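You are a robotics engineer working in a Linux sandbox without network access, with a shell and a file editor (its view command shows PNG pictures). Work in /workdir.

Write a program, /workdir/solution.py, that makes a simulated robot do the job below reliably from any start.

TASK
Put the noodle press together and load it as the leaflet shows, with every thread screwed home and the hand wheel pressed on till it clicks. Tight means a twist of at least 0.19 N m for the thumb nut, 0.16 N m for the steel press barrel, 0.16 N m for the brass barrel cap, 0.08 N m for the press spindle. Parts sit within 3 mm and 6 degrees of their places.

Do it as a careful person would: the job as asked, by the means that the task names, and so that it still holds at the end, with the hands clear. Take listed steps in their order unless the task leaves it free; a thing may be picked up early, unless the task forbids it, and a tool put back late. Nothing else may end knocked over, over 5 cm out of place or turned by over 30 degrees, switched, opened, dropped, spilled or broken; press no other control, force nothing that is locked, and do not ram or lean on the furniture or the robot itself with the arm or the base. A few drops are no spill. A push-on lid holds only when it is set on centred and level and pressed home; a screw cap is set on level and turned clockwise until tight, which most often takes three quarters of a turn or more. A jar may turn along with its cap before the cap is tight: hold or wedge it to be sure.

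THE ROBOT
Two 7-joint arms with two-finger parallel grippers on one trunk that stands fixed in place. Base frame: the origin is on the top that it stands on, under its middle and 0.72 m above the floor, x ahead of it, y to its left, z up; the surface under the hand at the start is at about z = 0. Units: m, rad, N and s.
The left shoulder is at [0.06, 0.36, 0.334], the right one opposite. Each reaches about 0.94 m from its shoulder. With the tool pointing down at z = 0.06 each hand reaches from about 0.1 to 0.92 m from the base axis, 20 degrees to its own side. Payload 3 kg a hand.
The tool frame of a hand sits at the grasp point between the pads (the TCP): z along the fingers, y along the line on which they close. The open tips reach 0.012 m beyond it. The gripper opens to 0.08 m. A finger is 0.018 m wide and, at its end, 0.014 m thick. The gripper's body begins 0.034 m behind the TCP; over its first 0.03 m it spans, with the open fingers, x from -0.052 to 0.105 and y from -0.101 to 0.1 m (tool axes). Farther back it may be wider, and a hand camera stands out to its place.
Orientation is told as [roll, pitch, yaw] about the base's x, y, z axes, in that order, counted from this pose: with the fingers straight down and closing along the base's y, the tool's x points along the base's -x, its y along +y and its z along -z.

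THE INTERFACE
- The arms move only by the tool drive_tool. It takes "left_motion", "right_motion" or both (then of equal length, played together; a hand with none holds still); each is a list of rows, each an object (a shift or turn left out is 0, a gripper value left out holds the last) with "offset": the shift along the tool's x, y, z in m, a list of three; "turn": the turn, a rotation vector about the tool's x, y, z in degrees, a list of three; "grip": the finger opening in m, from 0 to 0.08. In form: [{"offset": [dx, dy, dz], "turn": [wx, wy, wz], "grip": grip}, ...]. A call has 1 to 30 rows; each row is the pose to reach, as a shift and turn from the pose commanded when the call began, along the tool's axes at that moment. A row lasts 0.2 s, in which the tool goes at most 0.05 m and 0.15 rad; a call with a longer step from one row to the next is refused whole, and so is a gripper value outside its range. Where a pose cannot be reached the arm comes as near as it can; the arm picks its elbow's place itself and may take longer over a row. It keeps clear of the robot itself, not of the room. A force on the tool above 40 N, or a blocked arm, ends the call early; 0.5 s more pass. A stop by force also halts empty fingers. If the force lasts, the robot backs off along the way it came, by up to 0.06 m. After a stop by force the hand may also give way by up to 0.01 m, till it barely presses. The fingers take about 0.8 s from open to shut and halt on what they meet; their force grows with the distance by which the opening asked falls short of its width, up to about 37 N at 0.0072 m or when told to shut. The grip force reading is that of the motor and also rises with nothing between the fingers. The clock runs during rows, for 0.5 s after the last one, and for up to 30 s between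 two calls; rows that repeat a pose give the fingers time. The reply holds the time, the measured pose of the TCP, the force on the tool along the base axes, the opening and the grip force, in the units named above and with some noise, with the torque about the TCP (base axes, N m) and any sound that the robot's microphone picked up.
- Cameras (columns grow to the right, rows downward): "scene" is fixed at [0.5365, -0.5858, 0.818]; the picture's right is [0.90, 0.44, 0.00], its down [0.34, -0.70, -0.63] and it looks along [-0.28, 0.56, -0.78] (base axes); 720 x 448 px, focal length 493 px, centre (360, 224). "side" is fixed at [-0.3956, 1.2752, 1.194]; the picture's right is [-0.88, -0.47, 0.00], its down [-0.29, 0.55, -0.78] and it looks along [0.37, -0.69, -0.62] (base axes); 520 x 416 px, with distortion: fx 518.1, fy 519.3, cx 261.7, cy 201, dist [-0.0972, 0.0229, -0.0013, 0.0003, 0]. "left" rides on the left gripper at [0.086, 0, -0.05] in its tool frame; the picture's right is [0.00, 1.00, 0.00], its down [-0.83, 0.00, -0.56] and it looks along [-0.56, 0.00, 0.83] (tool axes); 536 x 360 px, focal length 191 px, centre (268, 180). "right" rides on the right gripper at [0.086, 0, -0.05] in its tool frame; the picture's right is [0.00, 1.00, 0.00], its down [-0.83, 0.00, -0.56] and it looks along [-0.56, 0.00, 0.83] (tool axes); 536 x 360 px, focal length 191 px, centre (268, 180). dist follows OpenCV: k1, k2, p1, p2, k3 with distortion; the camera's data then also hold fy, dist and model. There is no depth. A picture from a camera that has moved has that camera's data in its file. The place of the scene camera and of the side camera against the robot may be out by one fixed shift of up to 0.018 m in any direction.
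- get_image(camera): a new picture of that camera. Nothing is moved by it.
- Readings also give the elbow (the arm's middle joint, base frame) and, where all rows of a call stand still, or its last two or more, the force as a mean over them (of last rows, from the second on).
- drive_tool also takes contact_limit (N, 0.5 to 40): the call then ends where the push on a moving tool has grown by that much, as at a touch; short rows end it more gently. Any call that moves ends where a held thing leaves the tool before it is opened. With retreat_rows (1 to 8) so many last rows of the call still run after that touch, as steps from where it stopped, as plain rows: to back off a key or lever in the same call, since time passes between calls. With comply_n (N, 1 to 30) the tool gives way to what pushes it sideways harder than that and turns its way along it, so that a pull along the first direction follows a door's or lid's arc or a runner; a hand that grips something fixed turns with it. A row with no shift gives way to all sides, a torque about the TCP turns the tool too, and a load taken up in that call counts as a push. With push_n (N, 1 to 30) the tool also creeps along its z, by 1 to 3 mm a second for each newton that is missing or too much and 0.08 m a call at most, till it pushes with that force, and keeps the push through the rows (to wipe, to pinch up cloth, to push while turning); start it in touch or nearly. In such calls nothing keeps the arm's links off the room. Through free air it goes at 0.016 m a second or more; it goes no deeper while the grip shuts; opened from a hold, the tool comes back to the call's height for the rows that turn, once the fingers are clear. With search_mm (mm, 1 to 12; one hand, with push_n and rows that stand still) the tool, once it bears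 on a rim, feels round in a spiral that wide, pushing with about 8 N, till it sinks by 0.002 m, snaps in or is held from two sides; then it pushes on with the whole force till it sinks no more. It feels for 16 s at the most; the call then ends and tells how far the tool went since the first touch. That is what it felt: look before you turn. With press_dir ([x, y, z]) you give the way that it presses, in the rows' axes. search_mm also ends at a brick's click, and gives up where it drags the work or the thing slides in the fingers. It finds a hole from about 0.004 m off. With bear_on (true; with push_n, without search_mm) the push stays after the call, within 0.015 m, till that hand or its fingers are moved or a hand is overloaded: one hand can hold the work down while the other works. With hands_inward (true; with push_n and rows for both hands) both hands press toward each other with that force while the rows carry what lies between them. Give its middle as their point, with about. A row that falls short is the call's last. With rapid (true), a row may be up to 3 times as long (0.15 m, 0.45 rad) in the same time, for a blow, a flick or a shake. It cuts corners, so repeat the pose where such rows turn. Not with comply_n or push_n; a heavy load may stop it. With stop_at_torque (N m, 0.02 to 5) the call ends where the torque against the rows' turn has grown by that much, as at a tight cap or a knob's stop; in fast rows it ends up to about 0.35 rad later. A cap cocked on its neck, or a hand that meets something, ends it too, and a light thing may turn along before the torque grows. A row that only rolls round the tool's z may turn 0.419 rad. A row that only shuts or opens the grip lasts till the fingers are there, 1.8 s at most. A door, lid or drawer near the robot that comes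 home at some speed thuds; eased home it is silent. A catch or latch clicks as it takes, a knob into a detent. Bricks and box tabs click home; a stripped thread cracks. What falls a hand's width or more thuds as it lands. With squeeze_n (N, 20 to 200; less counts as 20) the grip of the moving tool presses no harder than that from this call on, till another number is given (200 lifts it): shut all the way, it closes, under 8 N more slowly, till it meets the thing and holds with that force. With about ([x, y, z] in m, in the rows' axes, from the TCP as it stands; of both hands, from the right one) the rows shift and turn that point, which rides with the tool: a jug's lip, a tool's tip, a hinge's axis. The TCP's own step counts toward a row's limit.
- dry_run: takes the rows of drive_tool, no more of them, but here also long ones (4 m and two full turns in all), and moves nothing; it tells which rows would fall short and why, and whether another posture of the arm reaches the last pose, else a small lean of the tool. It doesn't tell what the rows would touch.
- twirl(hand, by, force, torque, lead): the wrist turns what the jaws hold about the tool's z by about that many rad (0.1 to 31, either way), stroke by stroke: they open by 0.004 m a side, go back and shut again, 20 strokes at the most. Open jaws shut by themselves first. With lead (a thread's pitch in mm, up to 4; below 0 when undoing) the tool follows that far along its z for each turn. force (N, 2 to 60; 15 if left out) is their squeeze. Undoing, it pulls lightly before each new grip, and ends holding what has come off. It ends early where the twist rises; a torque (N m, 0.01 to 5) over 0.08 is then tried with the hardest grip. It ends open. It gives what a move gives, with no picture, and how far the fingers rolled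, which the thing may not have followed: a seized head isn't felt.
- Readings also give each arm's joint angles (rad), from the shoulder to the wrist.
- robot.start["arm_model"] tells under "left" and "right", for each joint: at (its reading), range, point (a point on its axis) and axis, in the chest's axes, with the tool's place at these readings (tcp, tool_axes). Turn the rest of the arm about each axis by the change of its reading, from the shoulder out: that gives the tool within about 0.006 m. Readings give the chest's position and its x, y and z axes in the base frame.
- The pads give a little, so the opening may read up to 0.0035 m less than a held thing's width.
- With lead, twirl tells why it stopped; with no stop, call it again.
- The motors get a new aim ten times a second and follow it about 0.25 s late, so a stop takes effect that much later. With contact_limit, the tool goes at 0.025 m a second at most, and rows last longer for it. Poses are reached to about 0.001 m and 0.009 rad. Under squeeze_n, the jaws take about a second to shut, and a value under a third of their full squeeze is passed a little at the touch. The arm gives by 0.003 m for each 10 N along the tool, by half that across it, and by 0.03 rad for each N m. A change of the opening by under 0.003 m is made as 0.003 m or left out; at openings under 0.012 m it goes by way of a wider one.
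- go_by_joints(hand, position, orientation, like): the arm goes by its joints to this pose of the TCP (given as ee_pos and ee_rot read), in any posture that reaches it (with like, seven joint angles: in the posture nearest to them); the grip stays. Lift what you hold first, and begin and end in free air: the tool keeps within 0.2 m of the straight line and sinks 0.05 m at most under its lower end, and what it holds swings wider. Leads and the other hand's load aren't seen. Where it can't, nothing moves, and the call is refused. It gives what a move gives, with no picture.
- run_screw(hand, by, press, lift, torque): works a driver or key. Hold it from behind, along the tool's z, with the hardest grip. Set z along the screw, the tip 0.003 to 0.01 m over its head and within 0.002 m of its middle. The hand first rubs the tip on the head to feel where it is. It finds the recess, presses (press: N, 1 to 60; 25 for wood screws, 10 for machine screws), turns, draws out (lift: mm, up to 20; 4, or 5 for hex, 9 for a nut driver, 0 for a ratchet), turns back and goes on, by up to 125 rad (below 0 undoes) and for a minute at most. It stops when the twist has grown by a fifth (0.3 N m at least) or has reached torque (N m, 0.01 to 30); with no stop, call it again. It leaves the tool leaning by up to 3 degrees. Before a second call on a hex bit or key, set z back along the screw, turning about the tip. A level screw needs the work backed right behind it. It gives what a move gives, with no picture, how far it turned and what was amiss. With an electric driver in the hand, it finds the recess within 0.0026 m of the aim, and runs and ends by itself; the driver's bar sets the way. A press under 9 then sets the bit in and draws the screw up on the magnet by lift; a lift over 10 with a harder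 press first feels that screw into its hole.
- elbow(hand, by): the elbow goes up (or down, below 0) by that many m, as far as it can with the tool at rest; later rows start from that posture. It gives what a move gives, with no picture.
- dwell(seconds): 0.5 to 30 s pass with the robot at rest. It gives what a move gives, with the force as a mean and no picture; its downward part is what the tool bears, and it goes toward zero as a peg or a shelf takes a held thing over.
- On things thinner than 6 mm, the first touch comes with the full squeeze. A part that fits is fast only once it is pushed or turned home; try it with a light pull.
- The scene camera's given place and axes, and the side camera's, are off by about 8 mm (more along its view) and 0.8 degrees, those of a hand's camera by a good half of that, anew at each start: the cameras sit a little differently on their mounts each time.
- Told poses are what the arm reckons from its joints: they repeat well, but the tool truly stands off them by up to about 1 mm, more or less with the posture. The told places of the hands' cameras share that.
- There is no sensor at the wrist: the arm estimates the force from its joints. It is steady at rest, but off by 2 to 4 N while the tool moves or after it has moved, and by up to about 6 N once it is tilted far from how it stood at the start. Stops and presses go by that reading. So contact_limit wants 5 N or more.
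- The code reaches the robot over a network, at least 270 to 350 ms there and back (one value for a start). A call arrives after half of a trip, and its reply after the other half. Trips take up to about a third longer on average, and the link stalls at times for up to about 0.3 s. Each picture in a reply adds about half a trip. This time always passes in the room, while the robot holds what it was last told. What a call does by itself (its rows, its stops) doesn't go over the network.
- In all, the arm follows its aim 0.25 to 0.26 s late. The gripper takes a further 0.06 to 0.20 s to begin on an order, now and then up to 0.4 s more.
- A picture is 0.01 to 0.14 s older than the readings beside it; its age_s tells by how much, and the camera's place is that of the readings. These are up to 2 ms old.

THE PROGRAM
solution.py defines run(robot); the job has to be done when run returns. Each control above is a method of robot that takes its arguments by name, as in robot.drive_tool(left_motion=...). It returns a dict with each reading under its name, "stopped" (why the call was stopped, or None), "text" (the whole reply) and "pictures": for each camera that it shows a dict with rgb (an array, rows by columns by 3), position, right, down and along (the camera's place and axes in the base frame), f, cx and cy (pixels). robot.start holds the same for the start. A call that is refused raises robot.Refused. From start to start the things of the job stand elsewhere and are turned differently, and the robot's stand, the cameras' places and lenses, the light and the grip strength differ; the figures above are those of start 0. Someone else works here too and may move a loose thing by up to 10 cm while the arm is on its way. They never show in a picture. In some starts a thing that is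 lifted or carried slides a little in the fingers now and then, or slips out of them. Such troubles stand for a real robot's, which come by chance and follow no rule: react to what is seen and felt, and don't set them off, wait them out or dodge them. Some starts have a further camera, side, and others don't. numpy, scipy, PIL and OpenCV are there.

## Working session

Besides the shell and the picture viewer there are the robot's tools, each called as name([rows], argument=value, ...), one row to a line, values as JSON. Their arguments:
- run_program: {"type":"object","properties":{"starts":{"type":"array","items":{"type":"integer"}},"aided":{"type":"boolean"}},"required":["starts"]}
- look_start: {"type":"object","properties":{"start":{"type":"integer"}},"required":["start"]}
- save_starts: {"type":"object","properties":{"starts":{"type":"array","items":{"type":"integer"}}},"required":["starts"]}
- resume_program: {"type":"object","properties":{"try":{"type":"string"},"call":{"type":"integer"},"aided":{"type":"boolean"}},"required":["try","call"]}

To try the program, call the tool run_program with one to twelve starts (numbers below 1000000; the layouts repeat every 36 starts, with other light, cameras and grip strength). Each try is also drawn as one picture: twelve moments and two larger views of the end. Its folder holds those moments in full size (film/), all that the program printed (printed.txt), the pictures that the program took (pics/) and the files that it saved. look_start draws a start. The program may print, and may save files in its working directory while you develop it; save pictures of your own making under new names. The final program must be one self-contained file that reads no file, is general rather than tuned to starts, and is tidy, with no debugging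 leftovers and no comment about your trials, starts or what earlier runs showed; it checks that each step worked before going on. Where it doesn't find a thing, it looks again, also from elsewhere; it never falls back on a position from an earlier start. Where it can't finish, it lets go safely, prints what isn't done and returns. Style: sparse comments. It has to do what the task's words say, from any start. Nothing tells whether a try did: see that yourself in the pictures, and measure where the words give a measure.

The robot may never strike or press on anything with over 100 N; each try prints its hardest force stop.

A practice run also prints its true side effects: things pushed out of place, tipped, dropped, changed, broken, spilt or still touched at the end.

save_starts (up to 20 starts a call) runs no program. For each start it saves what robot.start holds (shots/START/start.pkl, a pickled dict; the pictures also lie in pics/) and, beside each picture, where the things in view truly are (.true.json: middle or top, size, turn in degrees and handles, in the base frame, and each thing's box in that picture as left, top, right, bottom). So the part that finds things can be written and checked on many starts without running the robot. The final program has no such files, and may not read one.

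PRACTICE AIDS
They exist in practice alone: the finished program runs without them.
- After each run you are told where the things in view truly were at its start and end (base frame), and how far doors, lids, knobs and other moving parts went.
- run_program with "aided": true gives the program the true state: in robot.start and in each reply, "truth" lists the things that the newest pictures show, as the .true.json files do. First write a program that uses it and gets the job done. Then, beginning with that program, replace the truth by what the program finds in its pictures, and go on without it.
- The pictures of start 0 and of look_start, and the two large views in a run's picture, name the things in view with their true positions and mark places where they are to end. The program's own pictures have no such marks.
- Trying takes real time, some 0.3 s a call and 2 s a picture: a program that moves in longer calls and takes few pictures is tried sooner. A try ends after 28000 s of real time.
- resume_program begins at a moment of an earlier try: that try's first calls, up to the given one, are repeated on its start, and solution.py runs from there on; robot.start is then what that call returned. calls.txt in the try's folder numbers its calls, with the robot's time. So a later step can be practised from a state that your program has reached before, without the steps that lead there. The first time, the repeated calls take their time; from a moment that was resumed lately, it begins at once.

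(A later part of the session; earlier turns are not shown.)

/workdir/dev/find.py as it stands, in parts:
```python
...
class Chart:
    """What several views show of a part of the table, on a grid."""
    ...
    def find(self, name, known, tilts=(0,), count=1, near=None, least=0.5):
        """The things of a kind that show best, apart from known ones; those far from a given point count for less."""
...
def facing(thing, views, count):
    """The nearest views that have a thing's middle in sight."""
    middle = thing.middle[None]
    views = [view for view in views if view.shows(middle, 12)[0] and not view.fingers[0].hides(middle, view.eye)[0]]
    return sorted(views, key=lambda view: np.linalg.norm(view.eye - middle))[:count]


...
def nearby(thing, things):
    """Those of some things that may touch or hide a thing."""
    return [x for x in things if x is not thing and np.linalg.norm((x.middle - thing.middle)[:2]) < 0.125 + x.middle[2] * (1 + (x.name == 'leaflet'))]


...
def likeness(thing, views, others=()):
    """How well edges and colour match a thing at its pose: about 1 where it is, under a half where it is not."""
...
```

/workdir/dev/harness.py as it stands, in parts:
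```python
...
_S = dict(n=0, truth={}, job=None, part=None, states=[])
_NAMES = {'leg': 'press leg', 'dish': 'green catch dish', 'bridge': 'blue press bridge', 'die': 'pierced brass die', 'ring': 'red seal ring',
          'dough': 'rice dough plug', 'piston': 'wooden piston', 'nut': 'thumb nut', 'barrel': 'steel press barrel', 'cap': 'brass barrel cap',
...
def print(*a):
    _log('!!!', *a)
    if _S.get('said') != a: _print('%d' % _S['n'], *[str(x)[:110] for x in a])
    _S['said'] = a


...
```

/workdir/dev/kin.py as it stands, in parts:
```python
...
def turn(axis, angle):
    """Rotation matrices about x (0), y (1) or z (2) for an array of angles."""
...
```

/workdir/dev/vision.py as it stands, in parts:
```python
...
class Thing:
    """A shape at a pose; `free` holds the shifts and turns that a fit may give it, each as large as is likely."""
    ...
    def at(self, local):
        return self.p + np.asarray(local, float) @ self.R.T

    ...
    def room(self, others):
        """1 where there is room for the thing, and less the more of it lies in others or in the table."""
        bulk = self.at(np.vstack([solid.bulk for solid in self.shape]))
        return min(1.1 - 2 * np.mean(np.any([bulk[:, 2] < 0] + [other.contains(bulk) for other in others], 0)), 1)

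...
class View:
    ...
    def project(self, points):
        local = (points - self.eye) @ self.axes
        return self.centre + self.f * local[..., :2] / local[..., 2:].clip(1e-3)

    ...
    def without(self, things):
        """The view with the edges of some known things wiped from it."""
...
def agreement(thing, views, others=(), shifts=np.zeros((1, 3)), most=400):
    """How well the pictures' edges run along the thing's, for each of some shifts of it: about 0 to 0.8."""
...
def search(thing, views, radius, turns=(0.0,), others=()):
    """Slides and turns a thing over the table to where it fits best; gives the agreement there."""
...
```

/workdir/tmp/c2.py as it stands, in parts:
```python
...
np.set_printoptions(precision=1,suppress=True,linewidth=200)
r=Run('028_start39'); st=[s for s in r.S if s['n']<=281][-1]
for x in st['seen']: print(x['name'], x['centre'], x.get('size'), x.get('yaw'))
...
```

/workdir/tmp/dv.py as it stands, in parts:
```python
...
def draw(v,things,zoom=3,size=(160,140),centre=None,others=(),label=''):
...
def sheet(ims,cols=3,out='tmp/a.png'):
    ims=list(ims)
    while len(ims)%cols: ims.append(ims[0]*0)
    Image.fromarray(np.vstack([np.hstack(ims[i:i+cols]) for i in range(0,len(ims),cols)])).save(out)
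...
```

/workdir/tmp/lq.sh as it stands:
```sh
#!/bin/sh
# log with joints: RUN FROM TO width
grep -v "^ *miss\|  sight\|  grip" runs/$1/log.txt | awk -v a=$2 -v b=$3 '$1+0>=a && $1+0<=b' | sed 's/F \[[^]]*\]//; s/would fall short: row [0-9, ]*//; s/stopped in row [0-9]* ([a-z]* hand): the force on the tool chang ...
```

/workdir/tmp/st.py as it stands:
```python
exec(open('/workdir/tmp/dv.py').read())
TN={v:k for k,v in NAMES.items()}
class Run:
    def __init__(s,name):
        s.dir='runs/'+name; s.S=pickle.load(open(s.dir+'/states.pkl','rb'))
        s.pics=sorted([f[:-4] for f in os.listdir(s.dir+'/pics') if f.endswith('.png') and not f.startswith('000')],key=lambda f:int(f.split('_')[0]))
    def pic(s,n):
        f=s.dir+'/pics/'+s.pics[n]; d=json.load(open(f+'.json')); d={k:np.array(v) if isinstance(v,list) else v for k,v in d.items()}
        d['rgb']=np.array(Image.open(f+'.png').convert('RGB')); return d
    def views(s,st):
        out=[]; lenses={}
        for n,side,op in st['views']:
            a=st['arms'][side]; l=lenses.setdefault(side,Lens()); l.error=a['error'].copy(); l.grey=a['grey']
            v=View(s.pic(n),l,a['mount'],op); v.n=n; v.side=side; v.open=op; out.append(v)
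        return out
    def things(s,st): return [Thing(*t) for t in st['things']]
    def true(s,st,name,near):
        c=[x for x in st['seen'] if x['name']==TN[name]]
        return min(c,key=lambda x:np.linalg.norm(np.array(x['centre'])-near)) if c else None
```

```bash
cd /workdir && for s in 36 37 38 40 46; do echo "#### $s"; grep "STRESS\|DROPPED\|RESULT\|!!!\|hunted\|took with" runs/028_start$s/log.txt | sed 's/TRUE c/T/; s/foot [0-9-]* //' | cut -c1-135 | awk '{k=$3 $4 $5 $6 $7; if (k!=p) print; p=k}' | sed -n 1,60p; done | cut -c1-135 | grep -v "STRESS" | head -150
```

```text
#### 36
 137  239.5 took with right goal dish p[313.9  50.3  10. ] yaw 89.4 tilt 0.0 T[257. 206.  50.] foo hold [ 0.3 28.4 41.7]
 137  239.5 === RESULT dish(0)
 167  283.3 took with right goal leg p[316.5 -17.7   9.2] yaw 90.0 tilt 0.0 T[415. 185.  93.] foot hold [ 0.5 -0.  57.1]
 172  290.7 DROPPED leg p[383.2  99.3   0. ] yaw 89.9 tilt 0.1 T[467. 207.   7.] yaw -21.0 tilt 90
 195  325.0 hunted leg p[475.2 226.1   7. ] yaw -111.2 tilt 90.0 T[467. 207.   7.] yaw -21.0 tilt 90
 195  325.0 !!! leg no hand can take it where it lies
 222  381.9 hunted leg p[452.2 167.7   7. ] yaw 68.5 tilt 90.0 T[467. 207.   7.] yaw -21.0 tilt 90
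 222  381.9 !!! leg no hand can take it where it lies
 248  434.9 hunted leg p[452.3 167.6   7. ] yaw 68.7 tilt 90.0 T[467. 207.   7.] yaw -21.0 tilt 90
 248  434.9 !!! leg no hand can take it where it lies
 278  490.0 hunted leg p[452.1 167.1   7. ] yaw 68.8 tilt 90.0 T[467. 207.   7.] yaw -21.0 tilt 90
 278  490.0 !!! leg no hand can take it where it lies
 312  553.2 hunted leg p[474.8 226.3   7. ] yaw -111.4 tilt 90.0 T[467. 207.   7.] yaw -21.0 tilt 90
 312  553.2 !!! leg no hand can take it where it lies
 312  553.2 === RESULT leg FAILED(5)
 318  574.6 !!! dish(0) leg FAILED(5)
 318  574.6 !!! 
#### 37
 131  227.7 !!! dish it was not where it had been
 160  279.5 hunted dish p[199.3 285.3   0. ] yaw 0.0 tilt 0.0 T[199. 287.  11.] yaw 42.0 tilt 0
 179  315.9 took with right goal dish p[315.4  99.3  10. ] yaw 90.1 tilt 0.0 T[199. 287.  56.] foo hold [  0.4 -28.4  41.3]
 179  315.9 === RESULT dish(1)
 212  372.2 took with right goal leg p[315.2  32.3   9.7] yaw 90.0 tilt 0.0 T[432. 299.  92.] foot hold [ 0.6 -0.  57.4]
 217  379.2 DROPPED leg p[400.2 229.7   0. ] yaw 90.0 tilt 0.0 T[340. 287.   7.] yaw -47.0 tilt 90
 240  414.6 hunted leg p[369.4 256.5   7. ] yaw 133.4 tilt 90.0 T[340. 287.   7.] yaw -47.0 tilt 90
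 251  440.9 took with right goal leg p[ 337.7 -157.4    7. ] yaw -45.0 tilt 90.0 T[340. 287.  52.] hold [56.9 -0.   8.7]
 287  505.1 took with left goal leg p[300.  -59.7   0. ] yaw 120.0 tilt 0.0 T[ 368. -187.   52.]  hold [35.3  0.  47.9]
 317  553.6 === RESULT leg(0)
 359  626.6 took with right goal leg p[315.4 167.5   9.5] yaw 90.2 tilt 0.0 T[315.  32.  53.] foot hold [ 0.1  0.  56.6]
 364  634.7 DROPPED leg p[460.3 299.3   0. ] yaw 88.3 tilt 0.1 T[451. 320.  12.] yaw 179.0 tilt 83
 409  754.5 hunted leg p[430.3 317.7  14.4] yaw 179.3 tilt 96.6 T[451. 320.  12.] yaw 179.0 tilt 83
 425  796.5 took with left goal leg p[ 277.7 -322.8    7. ] yaw 45.0 tilt 90.0 T[315.  32.  53.]  hold [-54.3  -0.  -13.7]
 464  867.8 !!! leg the left hand did not get where it was sent
 467  871.3 !!! leg the left arm was held up on its way
 474  880.8 !!! leg the left hand did not get where it was sent
 477  884.5 !!! leg the left arm was held up on its way
 484  893.4 !!! leg the left hand did not get where it was sent
 484  893.4 === RESULT leg FAILED(5)
 487  897.2 !!! the left arm was held up on its way
 494  908.5 !!! the left hand did not get where it was sent
 497  912.8 !!! the left arm was held up on its way
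 497  912.8 !!! dish(1) leg(0) leg FAILED(5)
 497  912.8 !!! 
#### 38
 135  224.8 took with left goal dish p[ 315.5 -197.8   10. ] yaw 90.2 tilt 0.0 T[ 158. -228.   56 hold [ -0.4 -28.4  41.2]
 135  224.8 === RESULT dish(0)
 172  286.8 took with right goal leg p[420.  -38.2   0. ] yaw 60.0 tilt 0.0 T[333.  51.  48.] foot hold [ 0.2  0.  57.1]
 179  297.1 DROPPED leg p[315.3 -11.7   0. ] yaw 88.3 tilt 0.1 T[334.  51.  48.] yaw -92.0 tilt 0
 205  337.2 hunted leg p[257.8 -90.5   7. ] yaw -173.2 tilt 90.0 T[215. -95.   7.] yaw 6.0 tilt 90
 224  380.1 took with left goal leg p[420.  -38.2   0. ] yaw 60.0 tilt 0.0 T[334.  51.  48.] foot hold [28.3  0.  50.5]
 255  427.1 === RESULT leg(0)
 300  497.1 took with right goal leg p[ 315.2 -129.9    8.9] yaw 90.3 tilt 0.0 T[ 315. -268.   53. hold [ 0.3  0.  57.3]
 305  504.4 DROPPED leg p[299.1 -81.4   0. ] yaw 88.7 tilt 0.2 T[ 315. -268.   53.] yaw -90.0 tilt 0
 338  558.7 hunted leg p[441.4 121.2   7. ] yaw -21.7 tilt 90.0 T[461. 113.   7.] yaw -20.0 tilt 90
 368  617.7 took with right goal leg p[137.7 142.5   7. ] yaw -45.0 tilt 90.0 T[460. 113.  52.] fo hold [56.4  0.   8.7]
 403  676.2 took with left goal leg p[420.  -39.8   0. ] yaw 60.0 tilt 0.0 T[ 315. -268.   53.] f hold [29.  -0.  50.6]
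 410  687.9 !!! leg the left hand did not get where it was sent
 413  692.6 !!! leg the left arm was held up on its way
 420  703.4 !!! leg the left hand did not get where it was sent
 423  707.8 !!! leg the left arm was held up on its way
 471  795.5 hunted leg p[401.8  -5.2   7. ] yaw 54.5 tilt 90.0 T[426.  28.   7.] yaw 54.0 tilt 90
 491  844.4 took with right goal leg p[137.7 142.5   7. ] yaw -45.0 tilt 90.0 T[426.  27.  52.] fo hold [-57.2   0.    8.8]
 551  939.8 === RESULT leg(4)
 587 1001.2 took with left goal bridge p[ 317.1 -200.4   74. ] yaw 90.4 tilt 0.0 T[ 436. -194.    hold [ 0.2 -0.  22.5]
 587 1001.2 === RESULT bridge(0)
 617 1046.0 took with left goal nut p[ 315.5 -265.6   91. ] yaw 90.2 tilt 0.0 T[ 259. -318.   52. hold [ 0.2  0.  14.3]
 624 1056.7 DROPPED nut p[ 280.5 -258.5    0. ] yaw -0.0 tilt 0.2 T[ 280. -296.   13.] yaw 12.0 tilt 153
 734 1275.6 !!! nut it is nowhere to be seen
 764 1347.0 hunted nut p[ 279.2 -291.8   -2.2] yaw 0.5 tilt 11.6 T[ 280. -296.   13.] yaw 12.0 tilt 153
 764 1347.0 !!! nut no hand can take it where it lies
 798 1429.5 hunted nut p[ 280.7 -297.8   19. ] yaw -89.9 tilt 153.0 T[ 280. -296.   13.] yaw 12.0 tilt 153
 823 1470.6 !!! nut the left arm found no way
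 855 1470.6 === RESULT nut FAILED(5)
 868 1560.4 took with right goal cap p[420.  -57.6   0. ] yaw 0.0 tilt 0.0 T[ 168. -559.   57.] fo hold [-9.3  0.  16.9]
 874 1569.5 DROPPED cap p[ 208.4 -319.2    0. ] yaw -0.0 tilt 0.1 T[ 161. -303.   13.] yaw 9.0 tilt 180
 894 1605.7 hunted cap p[ 161.8 -303.7   26. ] yaw 180.0 tilt 180.0 T[ 161. -303.   13.] yaw 9.0 tilt 180
 894 1605.7 !!! cap no hand can take it where it lies
 910 1662.4 hunted cap p[ 161.4 -303.3   26. ] yaw 180.0 tilt 180.0 T[ 161. -303.   13.] yaw 9.0 tilt 180
 910 1662.4 !!! cap no hand can take it where it lies
 926 1720.1 hunted cap p[ 161.7 -303.4   26. ] yaw 180.0 tilt 180.0 T[ 161. -303.   13.] yaw 9.0 tilt 180
 926 1720.1 !!! cap no hand can take it where it lies
 942 1780.9 hunted cap p[ 161.9 -303.6   26. ] yaw 180.0 tilt 180.0 T[ 161. -303.   13.] yaw 9.0 tilt 180
 942 1780.9 !!! cap no hand can take it where it lies
 957 1836.8 hunted cap p[ 161.5 -303.5   26. ] yaw 180.0 tilt 180.0 T[ 161. -303.   13.] yaw 9.0 tilt 180
 957 1836.8 !!! cap no hand can take it where it lies
 957 1836.8 === RESULT cap FAILED(5)
 965 1876.7 !!! spindle it was not where it had been
 989 1913.7 hunted spindle p[340.  -30.1   5.6] yaw -12.4 tilt 80.0 T[368. -36.  11.] yaw 59.0 tilt 80
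1004 1945.9 took with right goal spindle p[ 315.3 -197.6  159.8] yaw 90.2 tilt 0.0 T[369. -36.  56 hold [32.1  0.  29.2]
1009 1953.8 DROPPED spindle p[ 366.7 -131.1    0. ] yaw -12.9 tilt 80.8 T[ 299. -179.   32.] yaw -142.0 tilt 113
1047 2031.2 hunted spindle p[ 282.7 -155.3   42.5] yaw 129.6 tilt 111.9 T[ 299. -179.   32.] yaw -142.0 tilt 113
1047 2031.2 !!! spindle no hand can take it where it lies
1094 2148.2 hunted spindle p[ 282.7 -155.1   42.9] yaw 129.6 tilt 111.9 T[ 299. -179.   32.] yaw -142.0 tilt 113
1094 2148.2 !!! spindle no hand can take it where it lies
1138 2260.6 hunted spindle p[ 282.6 -155.1   43. ] yaw 129.6 tilt 111.5 T[ 299. -179.   32.] yaw -142.0 tilt 113
1138 2260.6 !!! spindle no hand can take it where it lies
1199 2418.3 hunted spindle p[ 293.5 -210.4  150.6] yaw 87.0 tilt 25.6 T[ 299. -179.   32.] yaw -142.0 tilt 113
#### 40
 133  223.9 took with left goal dish p[316.4   1.1  10. ] yaw 89.6 tilt 0.0 T[161.  86.  50.] foo hold [  0.2 -28.4  42. ]
 133  223.9 === RESULT dish(0)
 163  265.1 took with left goal leg p[317.8 -66.9  10. ] yaw 90.0 tilt 0.0 T[423. 217.  93.] foot hold [-0.7  0.  56.8]
 168  272.1 DROPPED leg p[382.3  78.    0. ] yaw 92.0 tilt 0.1 T[318. 200.   7.] yaw 119.0 tilt 90
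 195  316.2 hunted leg p[422.8 267.5   5. ] yaw 91.9 tilt 0.0 T[421. 267.  48.] yaw -88.0 tilt 0
 214  356.4 took with right goal leg p[317.8 -66.9  10. ] yaw 90.0 tilt 0.0 T[318. 200.   7.] foot hold [ 0.3  0.  57. ]
 214  356.4 === RESULT leg(0)
 268  442.8 hunted leg p[337.9 163.    7. ] yaw 118.6 tilt 90.0 T[318. 200.   7.] yaw 119.0 tilt 90
 268  442.8 !!! leg no hand can take it where it lies
 295  496.2 hunted leg p[338. 163.   7.] yaw 118.9 tilt 90.0 T[318. 200.   7.] yaw 119.0 tilt 90
 295  496.2 !!! leg no hand can take it where it lies
 322  551.5 hunted leg p[337.7 162.9   7. ] yaw 118.5 tilt 90.0 T[318. 200.   7.] yaw 119.0 tilt 90
 322  551.5 !!! leg no hand can take it where it lies
 349  607.0 hunted leg p[337.5 162.7   7. ] yaw 118.5 tilt 90.0 T[318. 200.   7.] yaw 119.0 tilt 90
 349  607.0 !!! leg no hand can take it where it lies
 375  662.5 hunted leg p[337.8 162.9   7. ] yaw 118.6 tilt 90.0 T[318. 200.   7.] yaw 119.0 tilt 90
 375  662.5 !!! leg no hand can take it where it lies
 375  662.5 === RESULT leg FAILED(5)
 381  689.5 !!! dish(0) leg(0) leg FAILED(5)
 381  689.5 !!! 
#### 46
 134  228.4 took with left goal dish p[314.5   1.6  10. ] yaw 89.7 tilt 0.0 T[293. 180.  43.] foo hold [ -0.1 -28.6  41.2]
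 134  228.4 === RESULT dish(0)
 164  270.6 took with left goal leg p[313.8 -66.6   9.8] yaw 89.5 tilt 0.0 T[428. 202.  93.] foot hold [-0.3 -0.  56.5]
 169  278.9 DROPPED leg p[386.7  66.8   0. ] yaw 82.3 tilt 0.1 T[367. 186.   9.] yaw 74.0 tilt 95
 196  323.7 hunted leg p[434.  253.2   5. ] yaw 82.8 tilt 0.0 T[434. 252.  48.] yaw -97.0 tilt 0
 209  348.6 took with left goal leg p[313.8 -66.6   9.8] yaw 89.5 tilt 0.0 T[367. 186.   9.] foot hold [ 0.  -0.  57.4]
 209  348.6 === RESULT leg(0)
 256  429.4 hunted leg p[406.7 176.1   7. ] yaw 163.6 tilt 90.0 T[367. 186.   9.] yaw 74.0 tilt 95
 274  472.0 took with right goal leg p[ 480.  -378.4    0. ] yaw 60.0 tilt 0.0 T[315. -68.  53.] f hold [35.3 -0.  46.3]
 277  475.7 !!! leg it is not in the fingers
 303  517.9 hunted leg p[406.7 203.8   7. ] yaw -172.2 tilt 90.0 T[364. 198.   7.] yaw 98.0 tilt 90
 316  546.1 took with right goal leg p[320.  181.6   0. ] yaw 60.0 tilt 0.0 T[364. 197.  52.] foot hold [28.2 -0.  51.6]
 345  589.1 !!! leg it is not in the fingers
 399  725.0 hunted leg p[249.7  24.5   7. ] yaw -88.3 tilt 90.0 T[315. -68.  53.] yaw 180.0 tilt 0
 399  725.0 !!! leg no hand can take it where it lies
 455  859.6 hunted leg p[316.4 178.9   0. ] yaw -17.4 tilt 0.0 T[316. 181.  43.] yaw 153.0 tilt 0
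 468  888.2 took with right goal leg p[315.5  69.6   9. ] yaw 89.7 tilt 0.0 T[316. 181.  87.] foot hold [ 0.3 -0.  57.4]
 468  888.2 === RESULT leg(3)
 500  935.5 took with right goal bridge p[315.5   0.4  73.4] yaw 90.2 tilt 0.0 T[435.   0.  51.] f hold [ 0.  -0.  26.5]
 500  935.5 === RESULT bridge(0)
 530  984.4 took with right goal nut p[ 420.  -159.7    0. ] yaw 0.0 tilt 0.0 T[245.  78.   8.] fo hold [-5.3  0.  16.2]
 535  990.9 DROPPED nut p[217.1 184.4   0. ] yaw 0.0 tilt 0.1 T[229. 262.   8.] yaw 115.0 tilt 0
 561 1031.5 hunted nut p[229.6 262.    0. ] yaw 0.0 tilt 0.0 T[229. 262.   8.] yaw 115.0 tilt 0
 574 1055.9 took with right goal nut p[440.  -79.7   0. ] yaw 0.0 tilt 0.0 T[245.  78.   8.] hold [-5.5  0.  16.9]
 579 1068.8 !!! nut it is not in the fingers
 602 1103.4 hunted nut p[397.2 102.5   0. ] yaw 0.0 tilt 0.0 T[397. 102.   8.] yaw 167.0 tilt 0
 617 1141.1 took with right goal nut p[300.  160.3   0. ] yaw 0.0 tilt 0.0 T[245.  78.   8.] hold [-9.  -0.  16.3]
 621 1146.4 !!! nut it is not in the fingers
 644 1182.0 hunted nut p[307. 177.  15.] yaw 180.0 tilt 180.0 T[245.  78.   8.] yaw -66.0 tilt 0
 654 1214.0 took with right goal nut p[200.   20.3  15. ] yaw 180.0 tilt 180.0 T[245.  78.   8.] f hold [-0.2 -0.   0. ]
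```

```bash
cd /workdir && tmp/lq.sh 028_start37 425 478 200 | cut -c1-200; echo; tmp/lq.sh 028_start38 403 426 200
```

```text
 425  796.5 feel 0.74 moved [ 0.  0. -0.] [0. 0. 0.] leg p[430.3 317.   59.9] yaw -172.4 tilt 97.5 TRUE c[451. 320.  57.] foot 45 yaw -178.0 tilt 83 view 88
 425  796.5 took with left goal leg p[ 277.7 -322.8    7. ] yaw 45.0 tilt 90.0 TRUE c[315.  32.  53.]  hold [-54.3  -0.  -13.7]
 425  796.5 DELIVER left
 427  796.5    travel l [485.3 323.7 262.6] [   0.   17. -174.]  open 13.6 42N q[-0.1 -0.4  0.2  2.8  0.   0.5 -3. ]  
 428  800.1    travel l [ 317.3 -283.2   56.8] [   0.   25. -135.]  open 13.6 42N q[ 1.   1.   0.4  1.3 -0.8  1.2 -0.7]  
 430  806.1 feel 0.82 moved [-0. -0.  0.] [ 0. -0. -0.] leg p[ 277.7 -323.2   46.9] yaw -45.0 tilt 90.0 TRUE c[ 293. -307.   47.] foot 40 yaw 106.0 tilt 90 view 89
 431  806.1    deliver l [ 316.4 -282.    25.4] [   0.   25. -135.]  open 13.6 42N q
 432  808.4    deliver l [ 317.3 -283.5   16.9] [  -0.   25. -135.]  open 13.6 42N q{'contact_limit': 6} 
 434  811.7    inspect l [ 308.2 -292.1   43.3] [  -0.   25. -135.]  open 24.6 0N q
 435  813.2    inspect l [ 308.7 -292.1   68. ] [  -0.   25. -135.]  open 79.8 0N q
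 436  814.5    roll l [ 308.6 -292.3   68.2] [-25.  -1. 134.]  open 79.8 0N q
 438  816.6    roll l [ 308.4 -292.    68.4] [  -0.   25. -135.]  open 79.8 0N q
 440  820.5 refit 0.86 leg p[ 277.5 -323.3    6.8] yaw -135.3 tilt 90.3 TRUE c[ 292. -308.    7.] foot 0 yaw 45.0 tilt 90 
 440  820.5 TAKE leg p[ 277.5 -323.3    6.8] yaw -135.3 tilt 90.3 TRUE c[ 292. -308.    7.] foot 0 yaw 45.0 tilt 90 {}
 442  820.5    travel l [ 264.4 -276.3  104.3] [-17.  28. -22.]  open 79.8 0N q[0.7 0.8 0.6 1.6 0.2 1.  0.7]  
 443  828.3    travel l [ 318.2 -282.5  149.7] [ 0. 49. 44.]  open 79.8 0N q[0.5 0.7 0.6 1.8 0.7 0.7 1.2]  
 444  831.3    travel l [ 317.7 -282.1   69. ] [ 0. 49. 45.]  open 79.8 0N q[0.6 0.9 0.6 1.7 0.7 0.6 1.1]  
 445  832.8    roll l [ 317.7 -281.8   69.1] [-49.  -1. -46.]  open 79.8 0N q
 447  834.9    roll l [ 317.9 -282.6   69.3] [ 0. 49. 45.]  open 79.8 0N q
 449  838.8 refit 0.92 leg p[ 278.2 -322.9    7.5] yaw -135.2 tilt 90.9 TRUE c[ 292. -308.    7.] foot 0 yaw 45.0 tilt 90 
 451  841.3    take l [ 318.9 -282.    44.7] [ 0. 49. 45.]  open 24.8 0N q
 452  842.6    take l [ 319.3 -281.3   19.3] [ 0. 49. 45.]  open 24.8 0N q{'contact_limit': 9} 
 454  846.8    take l [ 318.8 -281.3   63.8] [ 0. 49. 45.]  open 13.5 42N q
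 455  848.5 feel 0.91 moved [0. 0. 0.] [ 0.  0. -0.] leg p[ 278.  -323.5   52. ] yaw -132.8 tilt 90.9 TRUE c[ 292. -308.   51.] foot 44 yaw -9.0 tilt 90 view 94
 455  848.5 took with left goal leg p[300.  -60.5   0. ] yaw 120.0 tilt 0.0 TRUE c[315.  32.  53.] foo hold [28.9 -0.  51.2]
 455  848.5 DELIVER left
 457  848.5    travel l [ 318.9 -281.3   89.7] [ 0. 49. 45.]  open 13.5 42N q[0.5 0.9 0.6 1.7 0.7 0.6 1.1]  
 458  851.1    travel l [ 274.5 -207.3  106.8] [-39.  -2. -88.]  open 13.5 42N q[ 0.4  0.9  0.8  1.8  0.   1.  -0.5]  
 459  856.2    travel l [296.9 -89.3 137.4] [-10. -39. 143.]  open 13.5 42N q[ 0.2  1.   1.1  1.7 -0.6  1.6 -2.3]  
 460  861.2    travel l [306.3 -70.1 146.7] [  0. -42. 120.]  open 13.5 42N q[ 0.1  1.   1.1  1.7 -0.6  1.8 -2.6]  
 461  862.9    travel l [306.5 -70.3  97.9] [ -0. -42. 120.]  open 13.5 42N q[ 0.2  1.1  1.1  1.7 -0.7  1.7 -2.6]  
 463  865.5 feel 1.25 moved [0. 0. 0.] [-0. -0. -0.] leg p[300.  -59.7  40.5] yaw 120.1 tilt 0.2 TRUE c[300. -59.  61.] foot 18 yaw 120.0 tilt 179 view 95
 464  865.5    deliver l [307.6 -73.9  73.6] [  0. -43. 120.]  open 13.6 42N q
 464  867.8 drive fell short: nearest row 1 of 3 [ 1.  -3.5 -2.7] 6 mrad t: 867.8 left_ee_pos: [0.3076, -0.0739, 0.0736] left_ee_rot: [0.002, -0.742, 2.093] left_wrist_force: [-0.1, -0.8, 22.4] left_t
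 464  867.8 !!! leg the left hand did not get where it was sent
 464  867.8 DELIVER left
 466  867.8    travel l [306.2 -70.5  89.7] [  0. -42. 120.]  open 13.5 42N q[ 0.2  1.1  1.1  1.7 -0.7  1.7 -2.6]  
 466  870.1 drive fell short: nearest row 0 of 1 [-1.4  3.4 -8.9] 8 mrad t: 870.1 left_ee_pos: [0.3062, -0.0705, 0.0897] left_ee_rot: [0.002, -0.735, 2.089] left_wrist_force: [0.8, 0.0, -3.3] left_tor
 467  870.1    travel l [307.4 -74.1  74.1] [ -0. -43. 120.]  open 13.5 42N q[ 0.2  1.1  1.   1.7 -0.7  1.7 -2.6]  
 467  871.3 !!! leg the left arm was held up on its way
 467  871.3 DELIVER left
 469  871.3    travel l [308.3 -73.6 153.7] [  0. -43. 120.]  open 13.5 42N q[ 0.1  1.   1.1  1.7 -0.6  1.8 -2.6]  
 470  873.8    travel l [ 351.1 -185.9  177.1] [ -0. -42. 150.]  open 13.5 41N q[ 0.4  1.1  1.   1.2 -0.4  1.8 -2.3]  
 471  875.8    travel l [ 351.4 -185.8   97.9] [ -0. -42. 150.]  open 13.5 42N q[ 0.4  1.2  1.   1.2 -0.5  1.7 -2.4]  
 473  878.5 feel 0.46 moved [0. 0. 0.] [-0. -0. -0.] leg p[ 340.2 -181.    40.6] yaw 149.8 tilt 0.2 TRUE c[ 338. -179.   67.] foot 24 yaw 150.0 tilt 176 view 96
 474  878.5    deliver l [ 352.7 -187.9   73. ] [  0. -43. 150.]  open 13.6 42N q
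 474  880.8 drive fell short: nearest row 1 of 3 [ 1.3 -2.  -3.2] 13 mrad t: 880.8 left_ee_pos: [0.3527, -0.1879, 0.073] left_ee_rot: [0.005, -0.745, 2.621] left_wrist_force: [0.9, 1.8, 16.8] left_tor
 474  880.8 !!! leg the left hand did not get where it was sent
 474  880.8 DELIVER left
 476  880.8    travel l [ 350.9 -185.7   89.6] [  0. -42. 150.]  open 13.6 42N q[ 0.4  1.3  1.   1.2 -0.5  1.7 -2.3]  
 476  883.2 drive fell short: nearest row 0 of 1 [-1.8  2.2 -8.4] 7 mrad t: 883.2 left_ee_pos: [0.3509, -0.1857, 0.0896] left_ee_rot: [0.005, -0.738, 2.62] left_wrist_force: [-0.7, -0.4, -2.2] left_to
 477  883.2    travel l [ 353.5 -188.1   74. ] [  0. -43. 150.]  open 13.6 42N q[ 0.4  1.3  1.   1.1 -0.5  1.7 -2.4]  
 477  884.5 !!! leg the left arm was held up on its way
 477  884.5 DELIVER left

 403  676.2 feel 0.70 moved [-0.  0. -0.] [-0.  0.  0.] leg p[138.9 145.1  52.8] yaw 154.8 tilt 90.1 TRUE c[152. 129.  52.] foot 45 yaw -70.0 tilt 90 view 84
 403  676.2 took with left goal leg p[420.  -39.8   0. ] yaw 60.0 tilt 0.0 TRUE c[ 315. -268.   53.] f hold [29.  -0.  50.6]
 403  676.2 DELIVER left
 405  676.2    travel l [178.1 102.5  89. ] [ -0.  49. -46.]  open 13.6 38N q[ 0.1  0.4  0.9  2.5 -0.1  1.2  0.4]  
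 406  678.4    travel l [424.9 -30.9 122.6] [  -0.  -42. -120.]  open 13.6 38N q[-0.6  1.   1.2  2.3 -0.4  0.5 -1.3]  
 407  683.4    travel l [425.8 -30.   96.7] [  -0.  -42. -120.]  open 13.6 37N q[-0.6  1.   1.1  2.3 -0.5  0.4 -1.3]  
 409  685.8 feel 0.71 moved [-12.3  -0.    6.1] [ -0.  -13.7  -0. ] leg p[413.4 -49.8  43.2] yaw -120.0 tilt 13.7 TRUE c[420. -40.  60.] foot 17 yaw -120.0 tilt 179 view 85
 410  685.8    deliver l [426.4 -33.3  76.6] [   1.  -29. -121.]  open 13.6 38N q
 410  687.9 drive fell short: nearest row 1 of 3 [ 0.8 -2.7  0.3] 67 mrad t: 687.9 left_ee_pos: [0.4264, -0.0333, 0.0766] left_ee_rot: [0.011, -0.501, -2.107] left_wrist_force: [-1.6, -1.2, 27.5] left
 410  687.9 !!! leg the left hand did not get where it was sent
 410  687.9 DELIVER left
 412  687.9    travel l [425.3 -32.6 145.4] [   0.  -28. -120.]  open 13.6 38N q[-0.5  0.8  1.2  2.3 -0.4  0.5 -1.2]  
 412  691.2 drive fell short: nearest row 1 of 2 [ -1.1   0.7 -11.2] 18 mrad t: 691.2 left_ee_pos: [0.4253, -0.0326, 0.1454] left_ee_rot: [0.003, -0.485, -2.099] left_wrist_force: [0.4, -0.3, -1.6] le
 413  691.2    travel l [426.  -33.6 116.6] [   1.  -29. -121.]  open 13.6 37N q[-0.5  0.8  1.1  2.3 -0.5  0.5 -1.2]  
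 413  692.6 !!! leg the left arm was held up on its way
 413  692.6 DELIVER left
 415  692.6    travel l [426.3 -33.7 197.1] [   1.  -29. -121.]  open 13.6 38N q[-0.7  0.7  1.4  2.3 -0.4  0.6 -1.2]  
 416  695.6    travel l [451.4  79.5 177.9] [  -0.  -28. -180.]  open 13.6 38N q[-0.7  0.9  1.4  2.1 -0.6  1.3 -2.1]  
 417  698.6    travel l [450.8  78.7  98. ] [  0. -28. 180.]  open 13.6 38N q[-0.6  1.   1.2  2.1 -0.7  1.2 -2.1]  
 419  701.3 feel 0.31 moved [-0.  0. -0.] [ 0. -0. -0.] leg p[441.7  80.3  41.6] yaw 179.9 tilt 0.3 TRUE c[445.  79.  65.] foot 21 yaw 180.0 tilt 171 view 86
 420  701.3    deliver l [453.7  77.3  75.9] [  -0.  -28. -180.]  open 13.6 38N q
 420  703.4 drive fell short: nearest row 1 of 3 [ 2.6 -1.6 -0.8] 9 mrad t: 703.4 left_ee_pos: [0.4537, 0.0773, 0.0759] left_ee_rot: [-0.007, -0.492, -3.14] left_wrist_force: [-1.8, 3.3, 27.1] left_to
 420  703.4 !!! leg the left hand did not get where it was sent
 420  703.4 DELIVER left
 422  703.4    travel l [450.9  79.3 145.7] [  -0.  -28. -180.]  open 13.6 38N q[-0.7  0.9  1.3  2.1 -0.6  1.3 -2.1]  
 422  706.4 drive fell short: nearest row 1 of 2 [ -2.8   2.  -10.2] 7 mrad t: 706.4 left_ee_pos: [0.4509, 0.0793, 0.1457] left_ee_rot: [-0.004, -0.485, -3.141] left_wrist_force: [-1.2, 0.9, -2.3] lef
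 423  706.4    travel l [453.1  76.9 116. ] [ -0. -28. 180.]  open 13.6 38N q[-0.6  1.   1.2  2.1 -0.7  1.2 -2.1]  
 423  707.8 !!! leg the left arm was held up on its way
 423  707.8 DELIVER left
 425  707.8    travel l [453.5  76.7 195.9] [  -0.  -28. -180.]  open 13.6 38N q[-0.7  0.9  1.4  2.1 -0.5  1.4 -2.1]  
 426  710.8    travel l [440.1  67.  178.9] [ -0. -28.  90.]  open 13.6 38N q[-0.5  0.9  1.5  2.1 -1.1  1.7 -3.2]  
```

```bash
cd /workdir && cat tmp/q5.py; cat tmp/dv.py | head -30; cat mk.sh; cat tmp/ed.py
```

```text
# planner feasibility on known worlds, no vision
import os,sys,time,pickle; os.chdir('/workdir')
for f in ('kin','motion','vision','shapes','find','bench','job'): exec(open(f'dev/{f}.py').read())
exec(open('tmp/mock.py').read())
class M(Mock):
    width=0; calls=0
    def drive_tool(s,left_motion=None,right_motion=None,**k):
        r=super().drive_tool(left_motion,right_motion,**k); h='left' if left_motion else 'right'; rows=left_motion or right_motion
        s.calls+=1
        if 'grip' in rows[-1]: r[h+'_opening']=max(rows[-1]['grip'],s.width-0.001)
        if 'push_n' in k: r['text']='heard: snap'
        return r
    def twirl(s,**k):
        s.r['t']+=40; return dict(s.r,stopped='torque asked for')
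adjust=lambda *a,**k: None
class J(Job):
    def look(s,arm): s.pics+=1; return None
    def refit(s,*a,**k): return 1.0
    def feel(s,arm,view): return 1.0
    def hunt(s,part): part.sure=True
    def inspect(s,arm,part):
        spec,seated=PARTS[part.name],raised(part)
        arm.line(arm.p-0.03*arm.R[:,2],speed=0.08); arm.line(arm.p+0.025*UP,grip=0.08 if part.name!='dish' else 0.03); s.sight(arm)
        if seated: part.p=s.seat(part,spec.home).p; part.R=turn(2,part.yaw)
        else: s.notes.append('relay %s %.0f'%(part.name,np.degrees(part.tilt)))
    def approach(s,arm,part,ranked):
        p,R,m=super().approach(arm,part,ranked); s.robot.width=pinch(part,p,R)[2]; return p,R,m
    def take(s,part,**k):
        super().take(part,**k); s.notes.append(s.active.side[0]); 
    def takings(s,*a):
        r=super().takings(*a); s.lastcost=r[0]; return r
np.set_printoptions(precision=3,suppress=True,linewidth=200)
if len(sys.argv)>2:
    _tr=Arm.travel
    def tr(a,goal,blocks,then=(),grip=None):
        r=_tr(a,goal,blocks,then,grip)
        if not r:
            hs=(0,0.025,0.05,0.08,0.11,0.15,0.2,0.25)
            builtins.print('NOWAY',a.side,'from',a.p,a.R[:,2],a.q,'to',a.poses(goal)[0][0],a.poses(goal)[1][0][:,2],goal,'routes',len(list(a.routes(goal,blocks))),'lifts',[[round(a.sweep_gap(q,q,blocks)*1000) for _,q in a.lifted(x,*(y[0] for y in a.poses(x)))] for x in (a.q,goal)])
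        return r
    Arm.travel=tr
    _mv=Arm.move
    def mv(a,*p,**k):
        p0=a.p
        try: _mv(a,*p,**k)
        except Setback:
            import traceback; builtins.print('SHORT',a.side,p0,'->',p[0],a.R[:,2],a.q,traceback.extract_stack()[-2].name); raise
    Arm.move=mv
import builtins; PATIENCE=1
for s in eval(sys.argv[1]):
    r=M(pickle.load(open(f'shots/{s%36}/start.pkl','rb'))); job=J(r); job.notes=[]; job.pics=0
    print=lambda *a,**k: job.notes.append('['+' '.join(map(str,a))+']')
    t0=time.process_time()
    for arm in job.arms: arm.line(np.r_[min(arm.p[0],0.58) if arm.p[2]>0.29 else arm.p[0],arm.p[1],max(arm.p[2],0.37)])
    for arm in sorted(job.arms,key=lambda arm:-arm.outward*arm.p[1]): job.park(arm)
    W,job.room=pickle.load(open(f'tmp/world{s}.pkl','rb')); job.things=[Thing(*x) for x in W]; job.active=job.arms[1]
    ok=True; job.prepare(); job.notes+=['untuned '+a.side for a in job.arms if not a.lens.tuned]
    for step in STEPS:
        if not job.build(*step): ok=False; job.notes.append('FAILED '+step[0]); break
    job.finish()
    builtins.print(s,s%36,'OK' if ok else 'BAD','cpu %.0f sim %.0f calls %d pics %d'%(time.process_time()-t0,r.r['t'],r.calls,job.pics),' '.join(job.notes),flush=True)
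import sys,pickle,os,glob,json
os.chdir('/workdir')
for f in ('kin','motion','vision','shapes','find'):
    if os.path.exists(f'dev/{f}.py'): exec(open(f'dev/{f}.py').read())
from PIL import Image
np.set_printoptions(precision=2,suppress=True,linewidth=170)
def mount_of(start,h):
    pic=start['pictures'][h]; R=Rotation.from_euler('xyz',start[h+'_ee_rot']).as_matrix()@DOWN
    return R.T@(pic['position']-start[h+'_ee_pos']), R.T@Rotation.from_matrix(np.stack([pic[k] for k in('right','down','along')],1)).as_matrix()
def load(run,s):
    start=pickle.load(open(f'shots/{s%36}/start.pkl','rb')); S=pickle.load(open(run+'/shots.pkl','rb'))
    lens={h:Lens() for h in('left','right','scene')}
    V=[View(x['pic'],lens[x['cam']],mount_of(start,x['cam']) if x['cam']!='scene' else None,x['last'].get(x['cam']+'_opening',0.08)) for x in S]
    for v,x in zip(V,S): v.tag=x['tag']; v.cam=x['cam']
    return V,lens
def draw(v,things,zoom=3,size=(160,140),centre=None,others=(),label=''):
    c=v.project(things[0].p+[0,0,0.01]) if centre is None else np.array(centre,float)
    o=np.round(c-np.array(size)/2)
    M=np.array([[zoom,0,(0.5-o[0])*zoom-0.5],[0,zoom,(0.5-o[1])*zoom-0.5]],float)
    im=cv2.warpAffine(v.rgb.astype(np.uint8),M,(int(size[0]*zoom),int(size[1]*zoom)),flags=cv2.INTER_CUBIC)
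    for t in things:
        P,n=t.outline(v,[x for x in others if x is not t])
        for u in v.project(P): cv2.circle(im,tuple(np.round((M@np.r_[u,1])*16).astype(int)),14,(255,0,255),-1,cv2.LINE_AA,4)
    cv2.putText(im,label,(3,15),0,0.5,(255,255,0))
    return im
def sheet(ims,cols=3,out='tmp/a.png'):
    ims=list(ims)
    while len(ims)%cols: ims.append(ims[0]*0)
    Image.fromarray(np.vstack([np.hstack(ims[i:i+cols]) for i in range(0,len(ims),cols)])).save(out)
def measure(items,views,lenses=(),reaches=(3,2,2,1.5,1.5,1.2),sig=1.5):
#!/bin/sh
cd /workdir; cat dev/kin.py dev/motion.py dev/vision.py dev/shapes.py dev/find.py dev/bench.py dev/job.py ${1:+dev/harness.py} $2 > solution.py; python3 -m py_compile solution.py && wc -l solution.py
def sub(f,a,b,n=1):
    s=open('/workdir/dev/'+f+'.py').read()
    assert s.count(a)>=1,('missing',f,a)
    assert n==0 or s.count(a)==n,('count',s.count(a),f,a)
    open('/workdir/dev/'+f+'.py','w').write(s.replace(a,b))
```

```bash
cd /workdir && sed -n 215,367p dev/vision.py; cat tmp/h2.py | head -40
```

```text
    def rays(self, pixels):
        rays = np.concatenate([(pixels - self.centre) / self.f, np.ones_like(pixels[..., :1])], -1) @ self.axes.T
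        return rays / np.linalg.norm(rays, axis=-1, keepdims=True)

    def sharpness(self, z):
        """For each pixel, how finely it shows a level plane; 0 on the fingers and at the picture's rim."""
        rows, columns = self.rgb.shape[:2]
        rays = self.rays(np.dstack(np.meshgrid(np.arange(3.5, columns, 8), np.arange(3.5, rows, 8))))
        fine = rays[..., 2].clip(None, 0) ** 4 * (0.3 / max(self.eye[2] - z, 0.1)) ** 2 / (rays @ self.axes[:, 2])
        fine = cv2.resize(fine.astype(np.float32), (columns, rows))
        for hand in self.fingers:
            for solid in hand.shape:
                cv2.fillConvexPoly(fine, cv2.convexHull(self.project(hand.at(solid.creases[0])).astype(np.int32)), 0)
        return cv2.erode(fine, np.ones((7, 7), np.uint8), borderValue=0)

    def without(self, things):
        """The view with the edges of some known things wiped from it."""
        view, known = copy(self), np.zeros_like(self.grain)
        for thing in things:
            points, normals = thing.outline(self)
            for pixel, (nx, ny), size in zip(self.project(points), normals, 0.0015 / self.pixel_size(points)):
                ends = [np.round(pixel + s * size * np.array([-ny, nx])).astype(int) for s in (-1, 1)]
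                cv2.line(known, *ends, (nx * nx - ny * ny, 2 * nx * ny), int(np.clip(2 * size, 3, 7)))
        view.grain = self.grain - known * (self.grain * known).sum(2, keepdims=True).clip(0)
        return view

    def plain(self):
        """1 where the picture shows bare table: no edges and the table's colour."""
        red, green, blue = cv2.split(np.log(self.soft ** 2 / (self.lens.grey + 12).astype(np.float32)))
        smooth = cv2.blur(cv2.magnitude(*cv2.split(self.grain)), (3, 3)) < 0.3
        return (smooth & (abs(red - green) < 0.12) & (abs(green - blue) < 0.15) & (green > -0.65)).astype(np.float32)

    def pixel_size(self, point):
        return (point - self.eye) @ self.axes[:, 2] / self.f

    def lens_levers(self, points, lever):
        return -np.c_[lever @ self.told_axes, np.cross(points - self.eye, lever) @ self.axes]

    def offsets(self, points, normals, reach):
        """How far along each normal the picture's nearest clear edge lies, and how clear it is."""
        steps = np.arange(-reach - 1.5, reach + 1.6, 0.5)
        pixels = self.project(points)[:, None] + steps[:, None] * normals[:, None]
        aside = (normals[:, ::-1] * [1, -1])[:, None]
        profile = sum(sample(self.soft, pixels + k * aside) for k in (-0.8, 0, 0.8)) / 3
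        slope = np.linalg.norm(profile[:, 2:] - profile[:, :-2], axis=2)
        before, here, after, steps = slope[:, :-2], slope[:, 1:-1], slope[:, 2:], steps[2:-2]
        clear = here ** 2 / (here ** 2 + (3 * self.noise + 0.05) ** 2)
        worth = ((here >= before) & (here > after)) * clear * here ** 0.3 * np.exp(-0.7 * (steps / reach) ** 2)
        rows, best = np.arange(len(points)), worth.argmax(1)
        a, b, c = before[rows, best], here[rows, best], after[rows, best]
        offset = steps[best] + 0.25 * ((a - c) / np.minimum(a - 2 * b + c, -1e-6)).clip(-1, 1)
        return offset, clear[rows, best] * (worth[rows, best] > 0)


def sample(image, pixels):
    pixels = np.asarray(pixels, np.float32)
    flat = pixels.reshape(len(pixels), -1, 2)
    values = cv2.remap(image, flat, None, cv2.INTER_LINEAR, borderMode=cv2.BORDER_REPLICATE)
    return values.reshape(pixels.shape[:-1] + image.shape[2:])


def finger_shape(opening):
    return [Block((24, 102), -60, -34)] + [
        Block((11, half), low, high, at=(0, s * (opening / 2 + middle))) for s in (-1, 1)
        for half, middle, low, high in ((8, 7, -10, 13.5), (10, 14, -24, -10), (14, 15, -45, -24))]


def pulls(thing, view, others, reach):
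    """For each edge point: its pull in pixels, its weight, and how the picture moves along the normal with it."""
    points, normals = thing.outline(view, others)
    if len(points) < 8:
        return None
    offset, weight = view.offsets(points, normals, reach)
    local = (points - view.eye) @ view.axes
    lever = np.c_[normals, -(normals * local[:, :2]).sum(1) / local[:, 2]] * view.f / local[:, 2:]
    return points, offset, weight, lever @ view.axes.T


def adjust(things, views, others=(), reaches=(3, 2, 1.5, 1.5), lenses=()):
    """Draws the things' edges onto those of the pictures, moving the things and the given lenses."""
    sizes = [len(thing.free) for thing in things] + [6] * len(lenses)
    slots = [slice(end - size, end) for size, end in zip(sizes, np.cumsum(sizes))]
    total = np.zeros(sum(sizes))
    for slot, lens in zip(slots[len(things):], lenses):
        total[slot] = lens.error / LENS_SPREAD
    for reach in reaches:
        rows, wanted, weights = [], [], []
        for view in views:
            for thing, slot in zip(things, slots):
                found = pulls(thing, view, [x for x in others if x is not thing], reach)
                if found is None:
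                    continue
                points, offset, weight, lever = found
                row = np.zeros((len(points), len(total)))
                row[:, slot] = np.c_[lever, np.cross(points - thing.p, lever)] @ thing.free.T
                if view.lens in lenses:
                    row[:, slots[len(things) + lenses.index(view.lens)]] = view.lens_levers(points, lever) * LENS_SPREAD
                rows.append(row), wanted.append(offset), weights.append(weight)
        if not rows:
            return
        rows, wanted, weights = np.vstack(rows), np.concatenate(wanted), np.concatenate(weights)
        step = np.zeros(len(total))
        for _ in range(6):
            weighted = rows.T * weights / (1 + ((rows @ step - wanted) / (0.3 * reach)) ** 2)
            step = np.linalg.solve(weighted @ rows + np.eye(len(total)), weighted @ wanted - total)
        total += step
        for thing, slot in zip(things, slots):
            thing.moved(step[slot] @ thing.free)
        for slot, lens in zip(slots[len(things):], lenses):
            lens.error = total[slot] * LENS_SPREAD


def agreement(thing, views, others=(), shifts=np.zeros((1, 3)), most=400):
    """How well the pictures' edges run along the thing's, for each of some shifts of it: about 0 to 0.8."""
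    total, count = np.zeros(len(shifts)), 0
    for view in views:
        points, normals = thing.outline(view, others)
        if len(points) < 8:
            continue
        keep = np.linspace(0, len(points) - 1, min(most, len(points))).astype(int)
        points, (nx, ny) = points[keep], normals[keep].T
        grain = sample(view.grain, view.project(points[:, None] + shifts))
        weight = len(normals) / view.pixel_size(thing.p)
        total += weight * np.einsum('nsk,nk->s', grain, np.c_[nx * nx - ny * ny, 2 * nx * ny]) / len(points)
        count += weight
    return total / max(count, 1e-9)


def grid(first, second, radius, step):
    a = np.arange(-int(radius / step), int(radius / step) + 1) * step
    u, v = (x.ravel() for x in np.meshgrid(a, a))
    keep = np.hypot(u, v) <= radius
    return u[keep, None] * first + v[keep, None] * second


def search(thing, views, radius, turns=(0.0,), others=()):
    """Slides and turns a thing over the table to where it fits best; gives the agreement there."""
    step = max(1.2 * min(view.pixel_size(thing.p) for view in views), radius / 25)
    shifts = grid(*np.eye(3)[:2], radius, step)
    R, best = thing.R, (-1.0, 0, thing.R)
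    for angle in turns:
        thing.R = turn(2, angle) @ R
        score = agreement(thing, views, others, shifts, 120)
        if score.max() > best[0]:
            best = score.max(), shifts[score.argmax()], thing.R
    thing.p, thing.R = thing.p + best[1], best[2]
    adjust([thing], views, others)
    return agreement(thing, views, others)[0]


ON_TABLE = np.array([[0.01, 0, 0, 0, 0, 0], [0, 0.01, 0, 0, 0, 0], [0, 0, 0, 0, 0, 0.2]])
LENS_SPREAD = np.array([0.004, 0.004, 0.005, 0.007, 0.007, 0.007])
ANGULAR = ('base', 'bridge', 'rack', 'leg', 'leaflet')
exec(open('/workdir/tmp/st.py').read())
ims=[]
for run,n,name in eval(sys.argv[1]):
    r=Run(run); st=[s for s in r.S if s['n']==n and s['tag'].startswith('seek')][0]
    views=r.views(st); known=r.things(st); tr=r.true(st,name,views[0].p); true=np.array(tr['centre'])
    ch=Chart([v.without(known) for v in views],true-0.05,true+0.05)
    f=ch.find(name,known,(0,*LIES.get(name,())),3,None,0,0.1)+list(ch.askew(name,known)); t=max(f,key=lambda x:x.score); oth=nearby(t,known)
    for v in views[:3]:
        col=t.colours(v,oth); m=np.median(col,0) if len(col) else np.zeros(3)
        print(run,n,'%.2f'%t.score,'agree %.2f'%agreement(t,[v],oth)[0],'tint',np.array([m[0]-m[1],m[1]-m[2],m.mean()]),LOOKS[name])
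        ims.append(draw(v,[t],3,(130,100),v.project(t.middle),others=oth))
sheet(ims,3)
```

```bash
cd /workdir && cat > tmp/h3.py <<'E'
# lying legs: both directions
exec(open('/workdir/tmp/st.py').read())
ims=[]
for run in ('028_start36','028_start37','028_start38','028_start39','028_start40','028_start46'):
    r=Run(run); k=0
    for st in r.S:
        if st['tag']!='seek leg' or not st['views']: continue
        views=r.views(st); known=r.things(st)
        if min(v.p[2] for v in views)>0.2: continue
        trs=[x for x in st['seen'] if x['name']=='press leg' and x.get('tilt',0)>45]
        if not trs: continue
        true=np.array(trs[0]['centre'])
        if np.linalg.norm((views[0].p-true)[:2])>0.1: continue
        k+=1
        if k>3: break
        ch=Chart([v.without(known) for v in views],true-0.06,true+0.06)
        f=ch.find('leg',known,(90,),1,None,0.2)
        if not f: print(run,st['n'],'none'); continue
        t=f[0]; oth=nearby(t,known); vs=facing(t,ch.views,5)
        u=Thing('leg',t.middle+turn(2,np.pi)@(t.p-t.middle),turn(2,np.pi)@t.R); search(u,vs,0.004,(0,),oth)
        thread=lambda x: agreement(Thing('leg',x.p,x.R,x.shape[1:]),vs,oth+[Thing('leg',x.p,x.R,x.shape[:1])])[0]
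        err=lambda x: np.linalg.norm((x.at([0,0,0.04275])-true)[:2])*1000
        print(run,st['n'],'err %.0f %.0f'%(err(t),err(u)),'like %.2f %.2f'%(likeness(t,vs,oth),likeness(u,vs,oth)),'thread %.2f %.2f'%(thread(t),thread(u)),'room %.2f %.2f'%(t.room(oth),u.room(oth)))
        if k==1: ims+= [draw(v,[t],2,(200,150),v.project(t.middle),others=oth) for v in views[:1]]+[draw(v,[u],2,(200,150),v.project(t.middle),others=oth) for v in views[:1]]
sheet(ims,4)
E
OMP_NUM_THREADS=1 python3 tmp/h3.py
```

```text
028_start36 195 err 22 1 like 1.09 1.06 thread -0.03 0.25 room 1.00 1.00
028_start36 222 err 1 22 like 1.22 1.13 thread 0.40 0.06 room 1.00 1.00
028_start36 248 err 1 22 like 1.23 1.11 thread 0.36 0.04 room 1.00 1.00
028_start37 240 err 1 22 like 1.08 0.93 thread 0.40 -0.00 room 1.00 1.00
028_start37 388 err 22 2 like 0.63 0.06 thread -0.02 0.18 room 0.95 0.73
028_start38 205 err 1 23 like 1.18 1.06 thread 0.35 0.11 room 1.00 1.00
028_start38 338 err 22 1 like 0.81 0.71 thread 0.03 0.20 room 1.00 1.00
028_start38 471 err 2 21 like 0.96 0.83 thread 0.32 -0.13 room 1.00 1.00
028_start39 277 err 2 23 like 1.04 0.96 thread 0.33 -0.07 room 1.00 1.00
028_start40 195 err 21 2 like 0.95 0.89 thread 0.02 0.31 room 1.00 1.00
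028_start40 268 err 1 21 like 0.97 0.92 thread 0.36 0.03 room 1.00 1.00
028_start40 295 err 1 21 like 1.00 0.87 thread 0.35 -0.02 room 1.00 1.00
028_start46 196 err 2 20 like 0.85 0.00 thread 0.28 0.01 room 1.00 0.88
028_start46 256 err 3 20 like 0.89 0.00 thread 0.29 0.01 room 1.00 0.89
028_start46 303 err 0 23 like 1.24 0.18 thread 0.36 0.07 room 1.00 0.91
```

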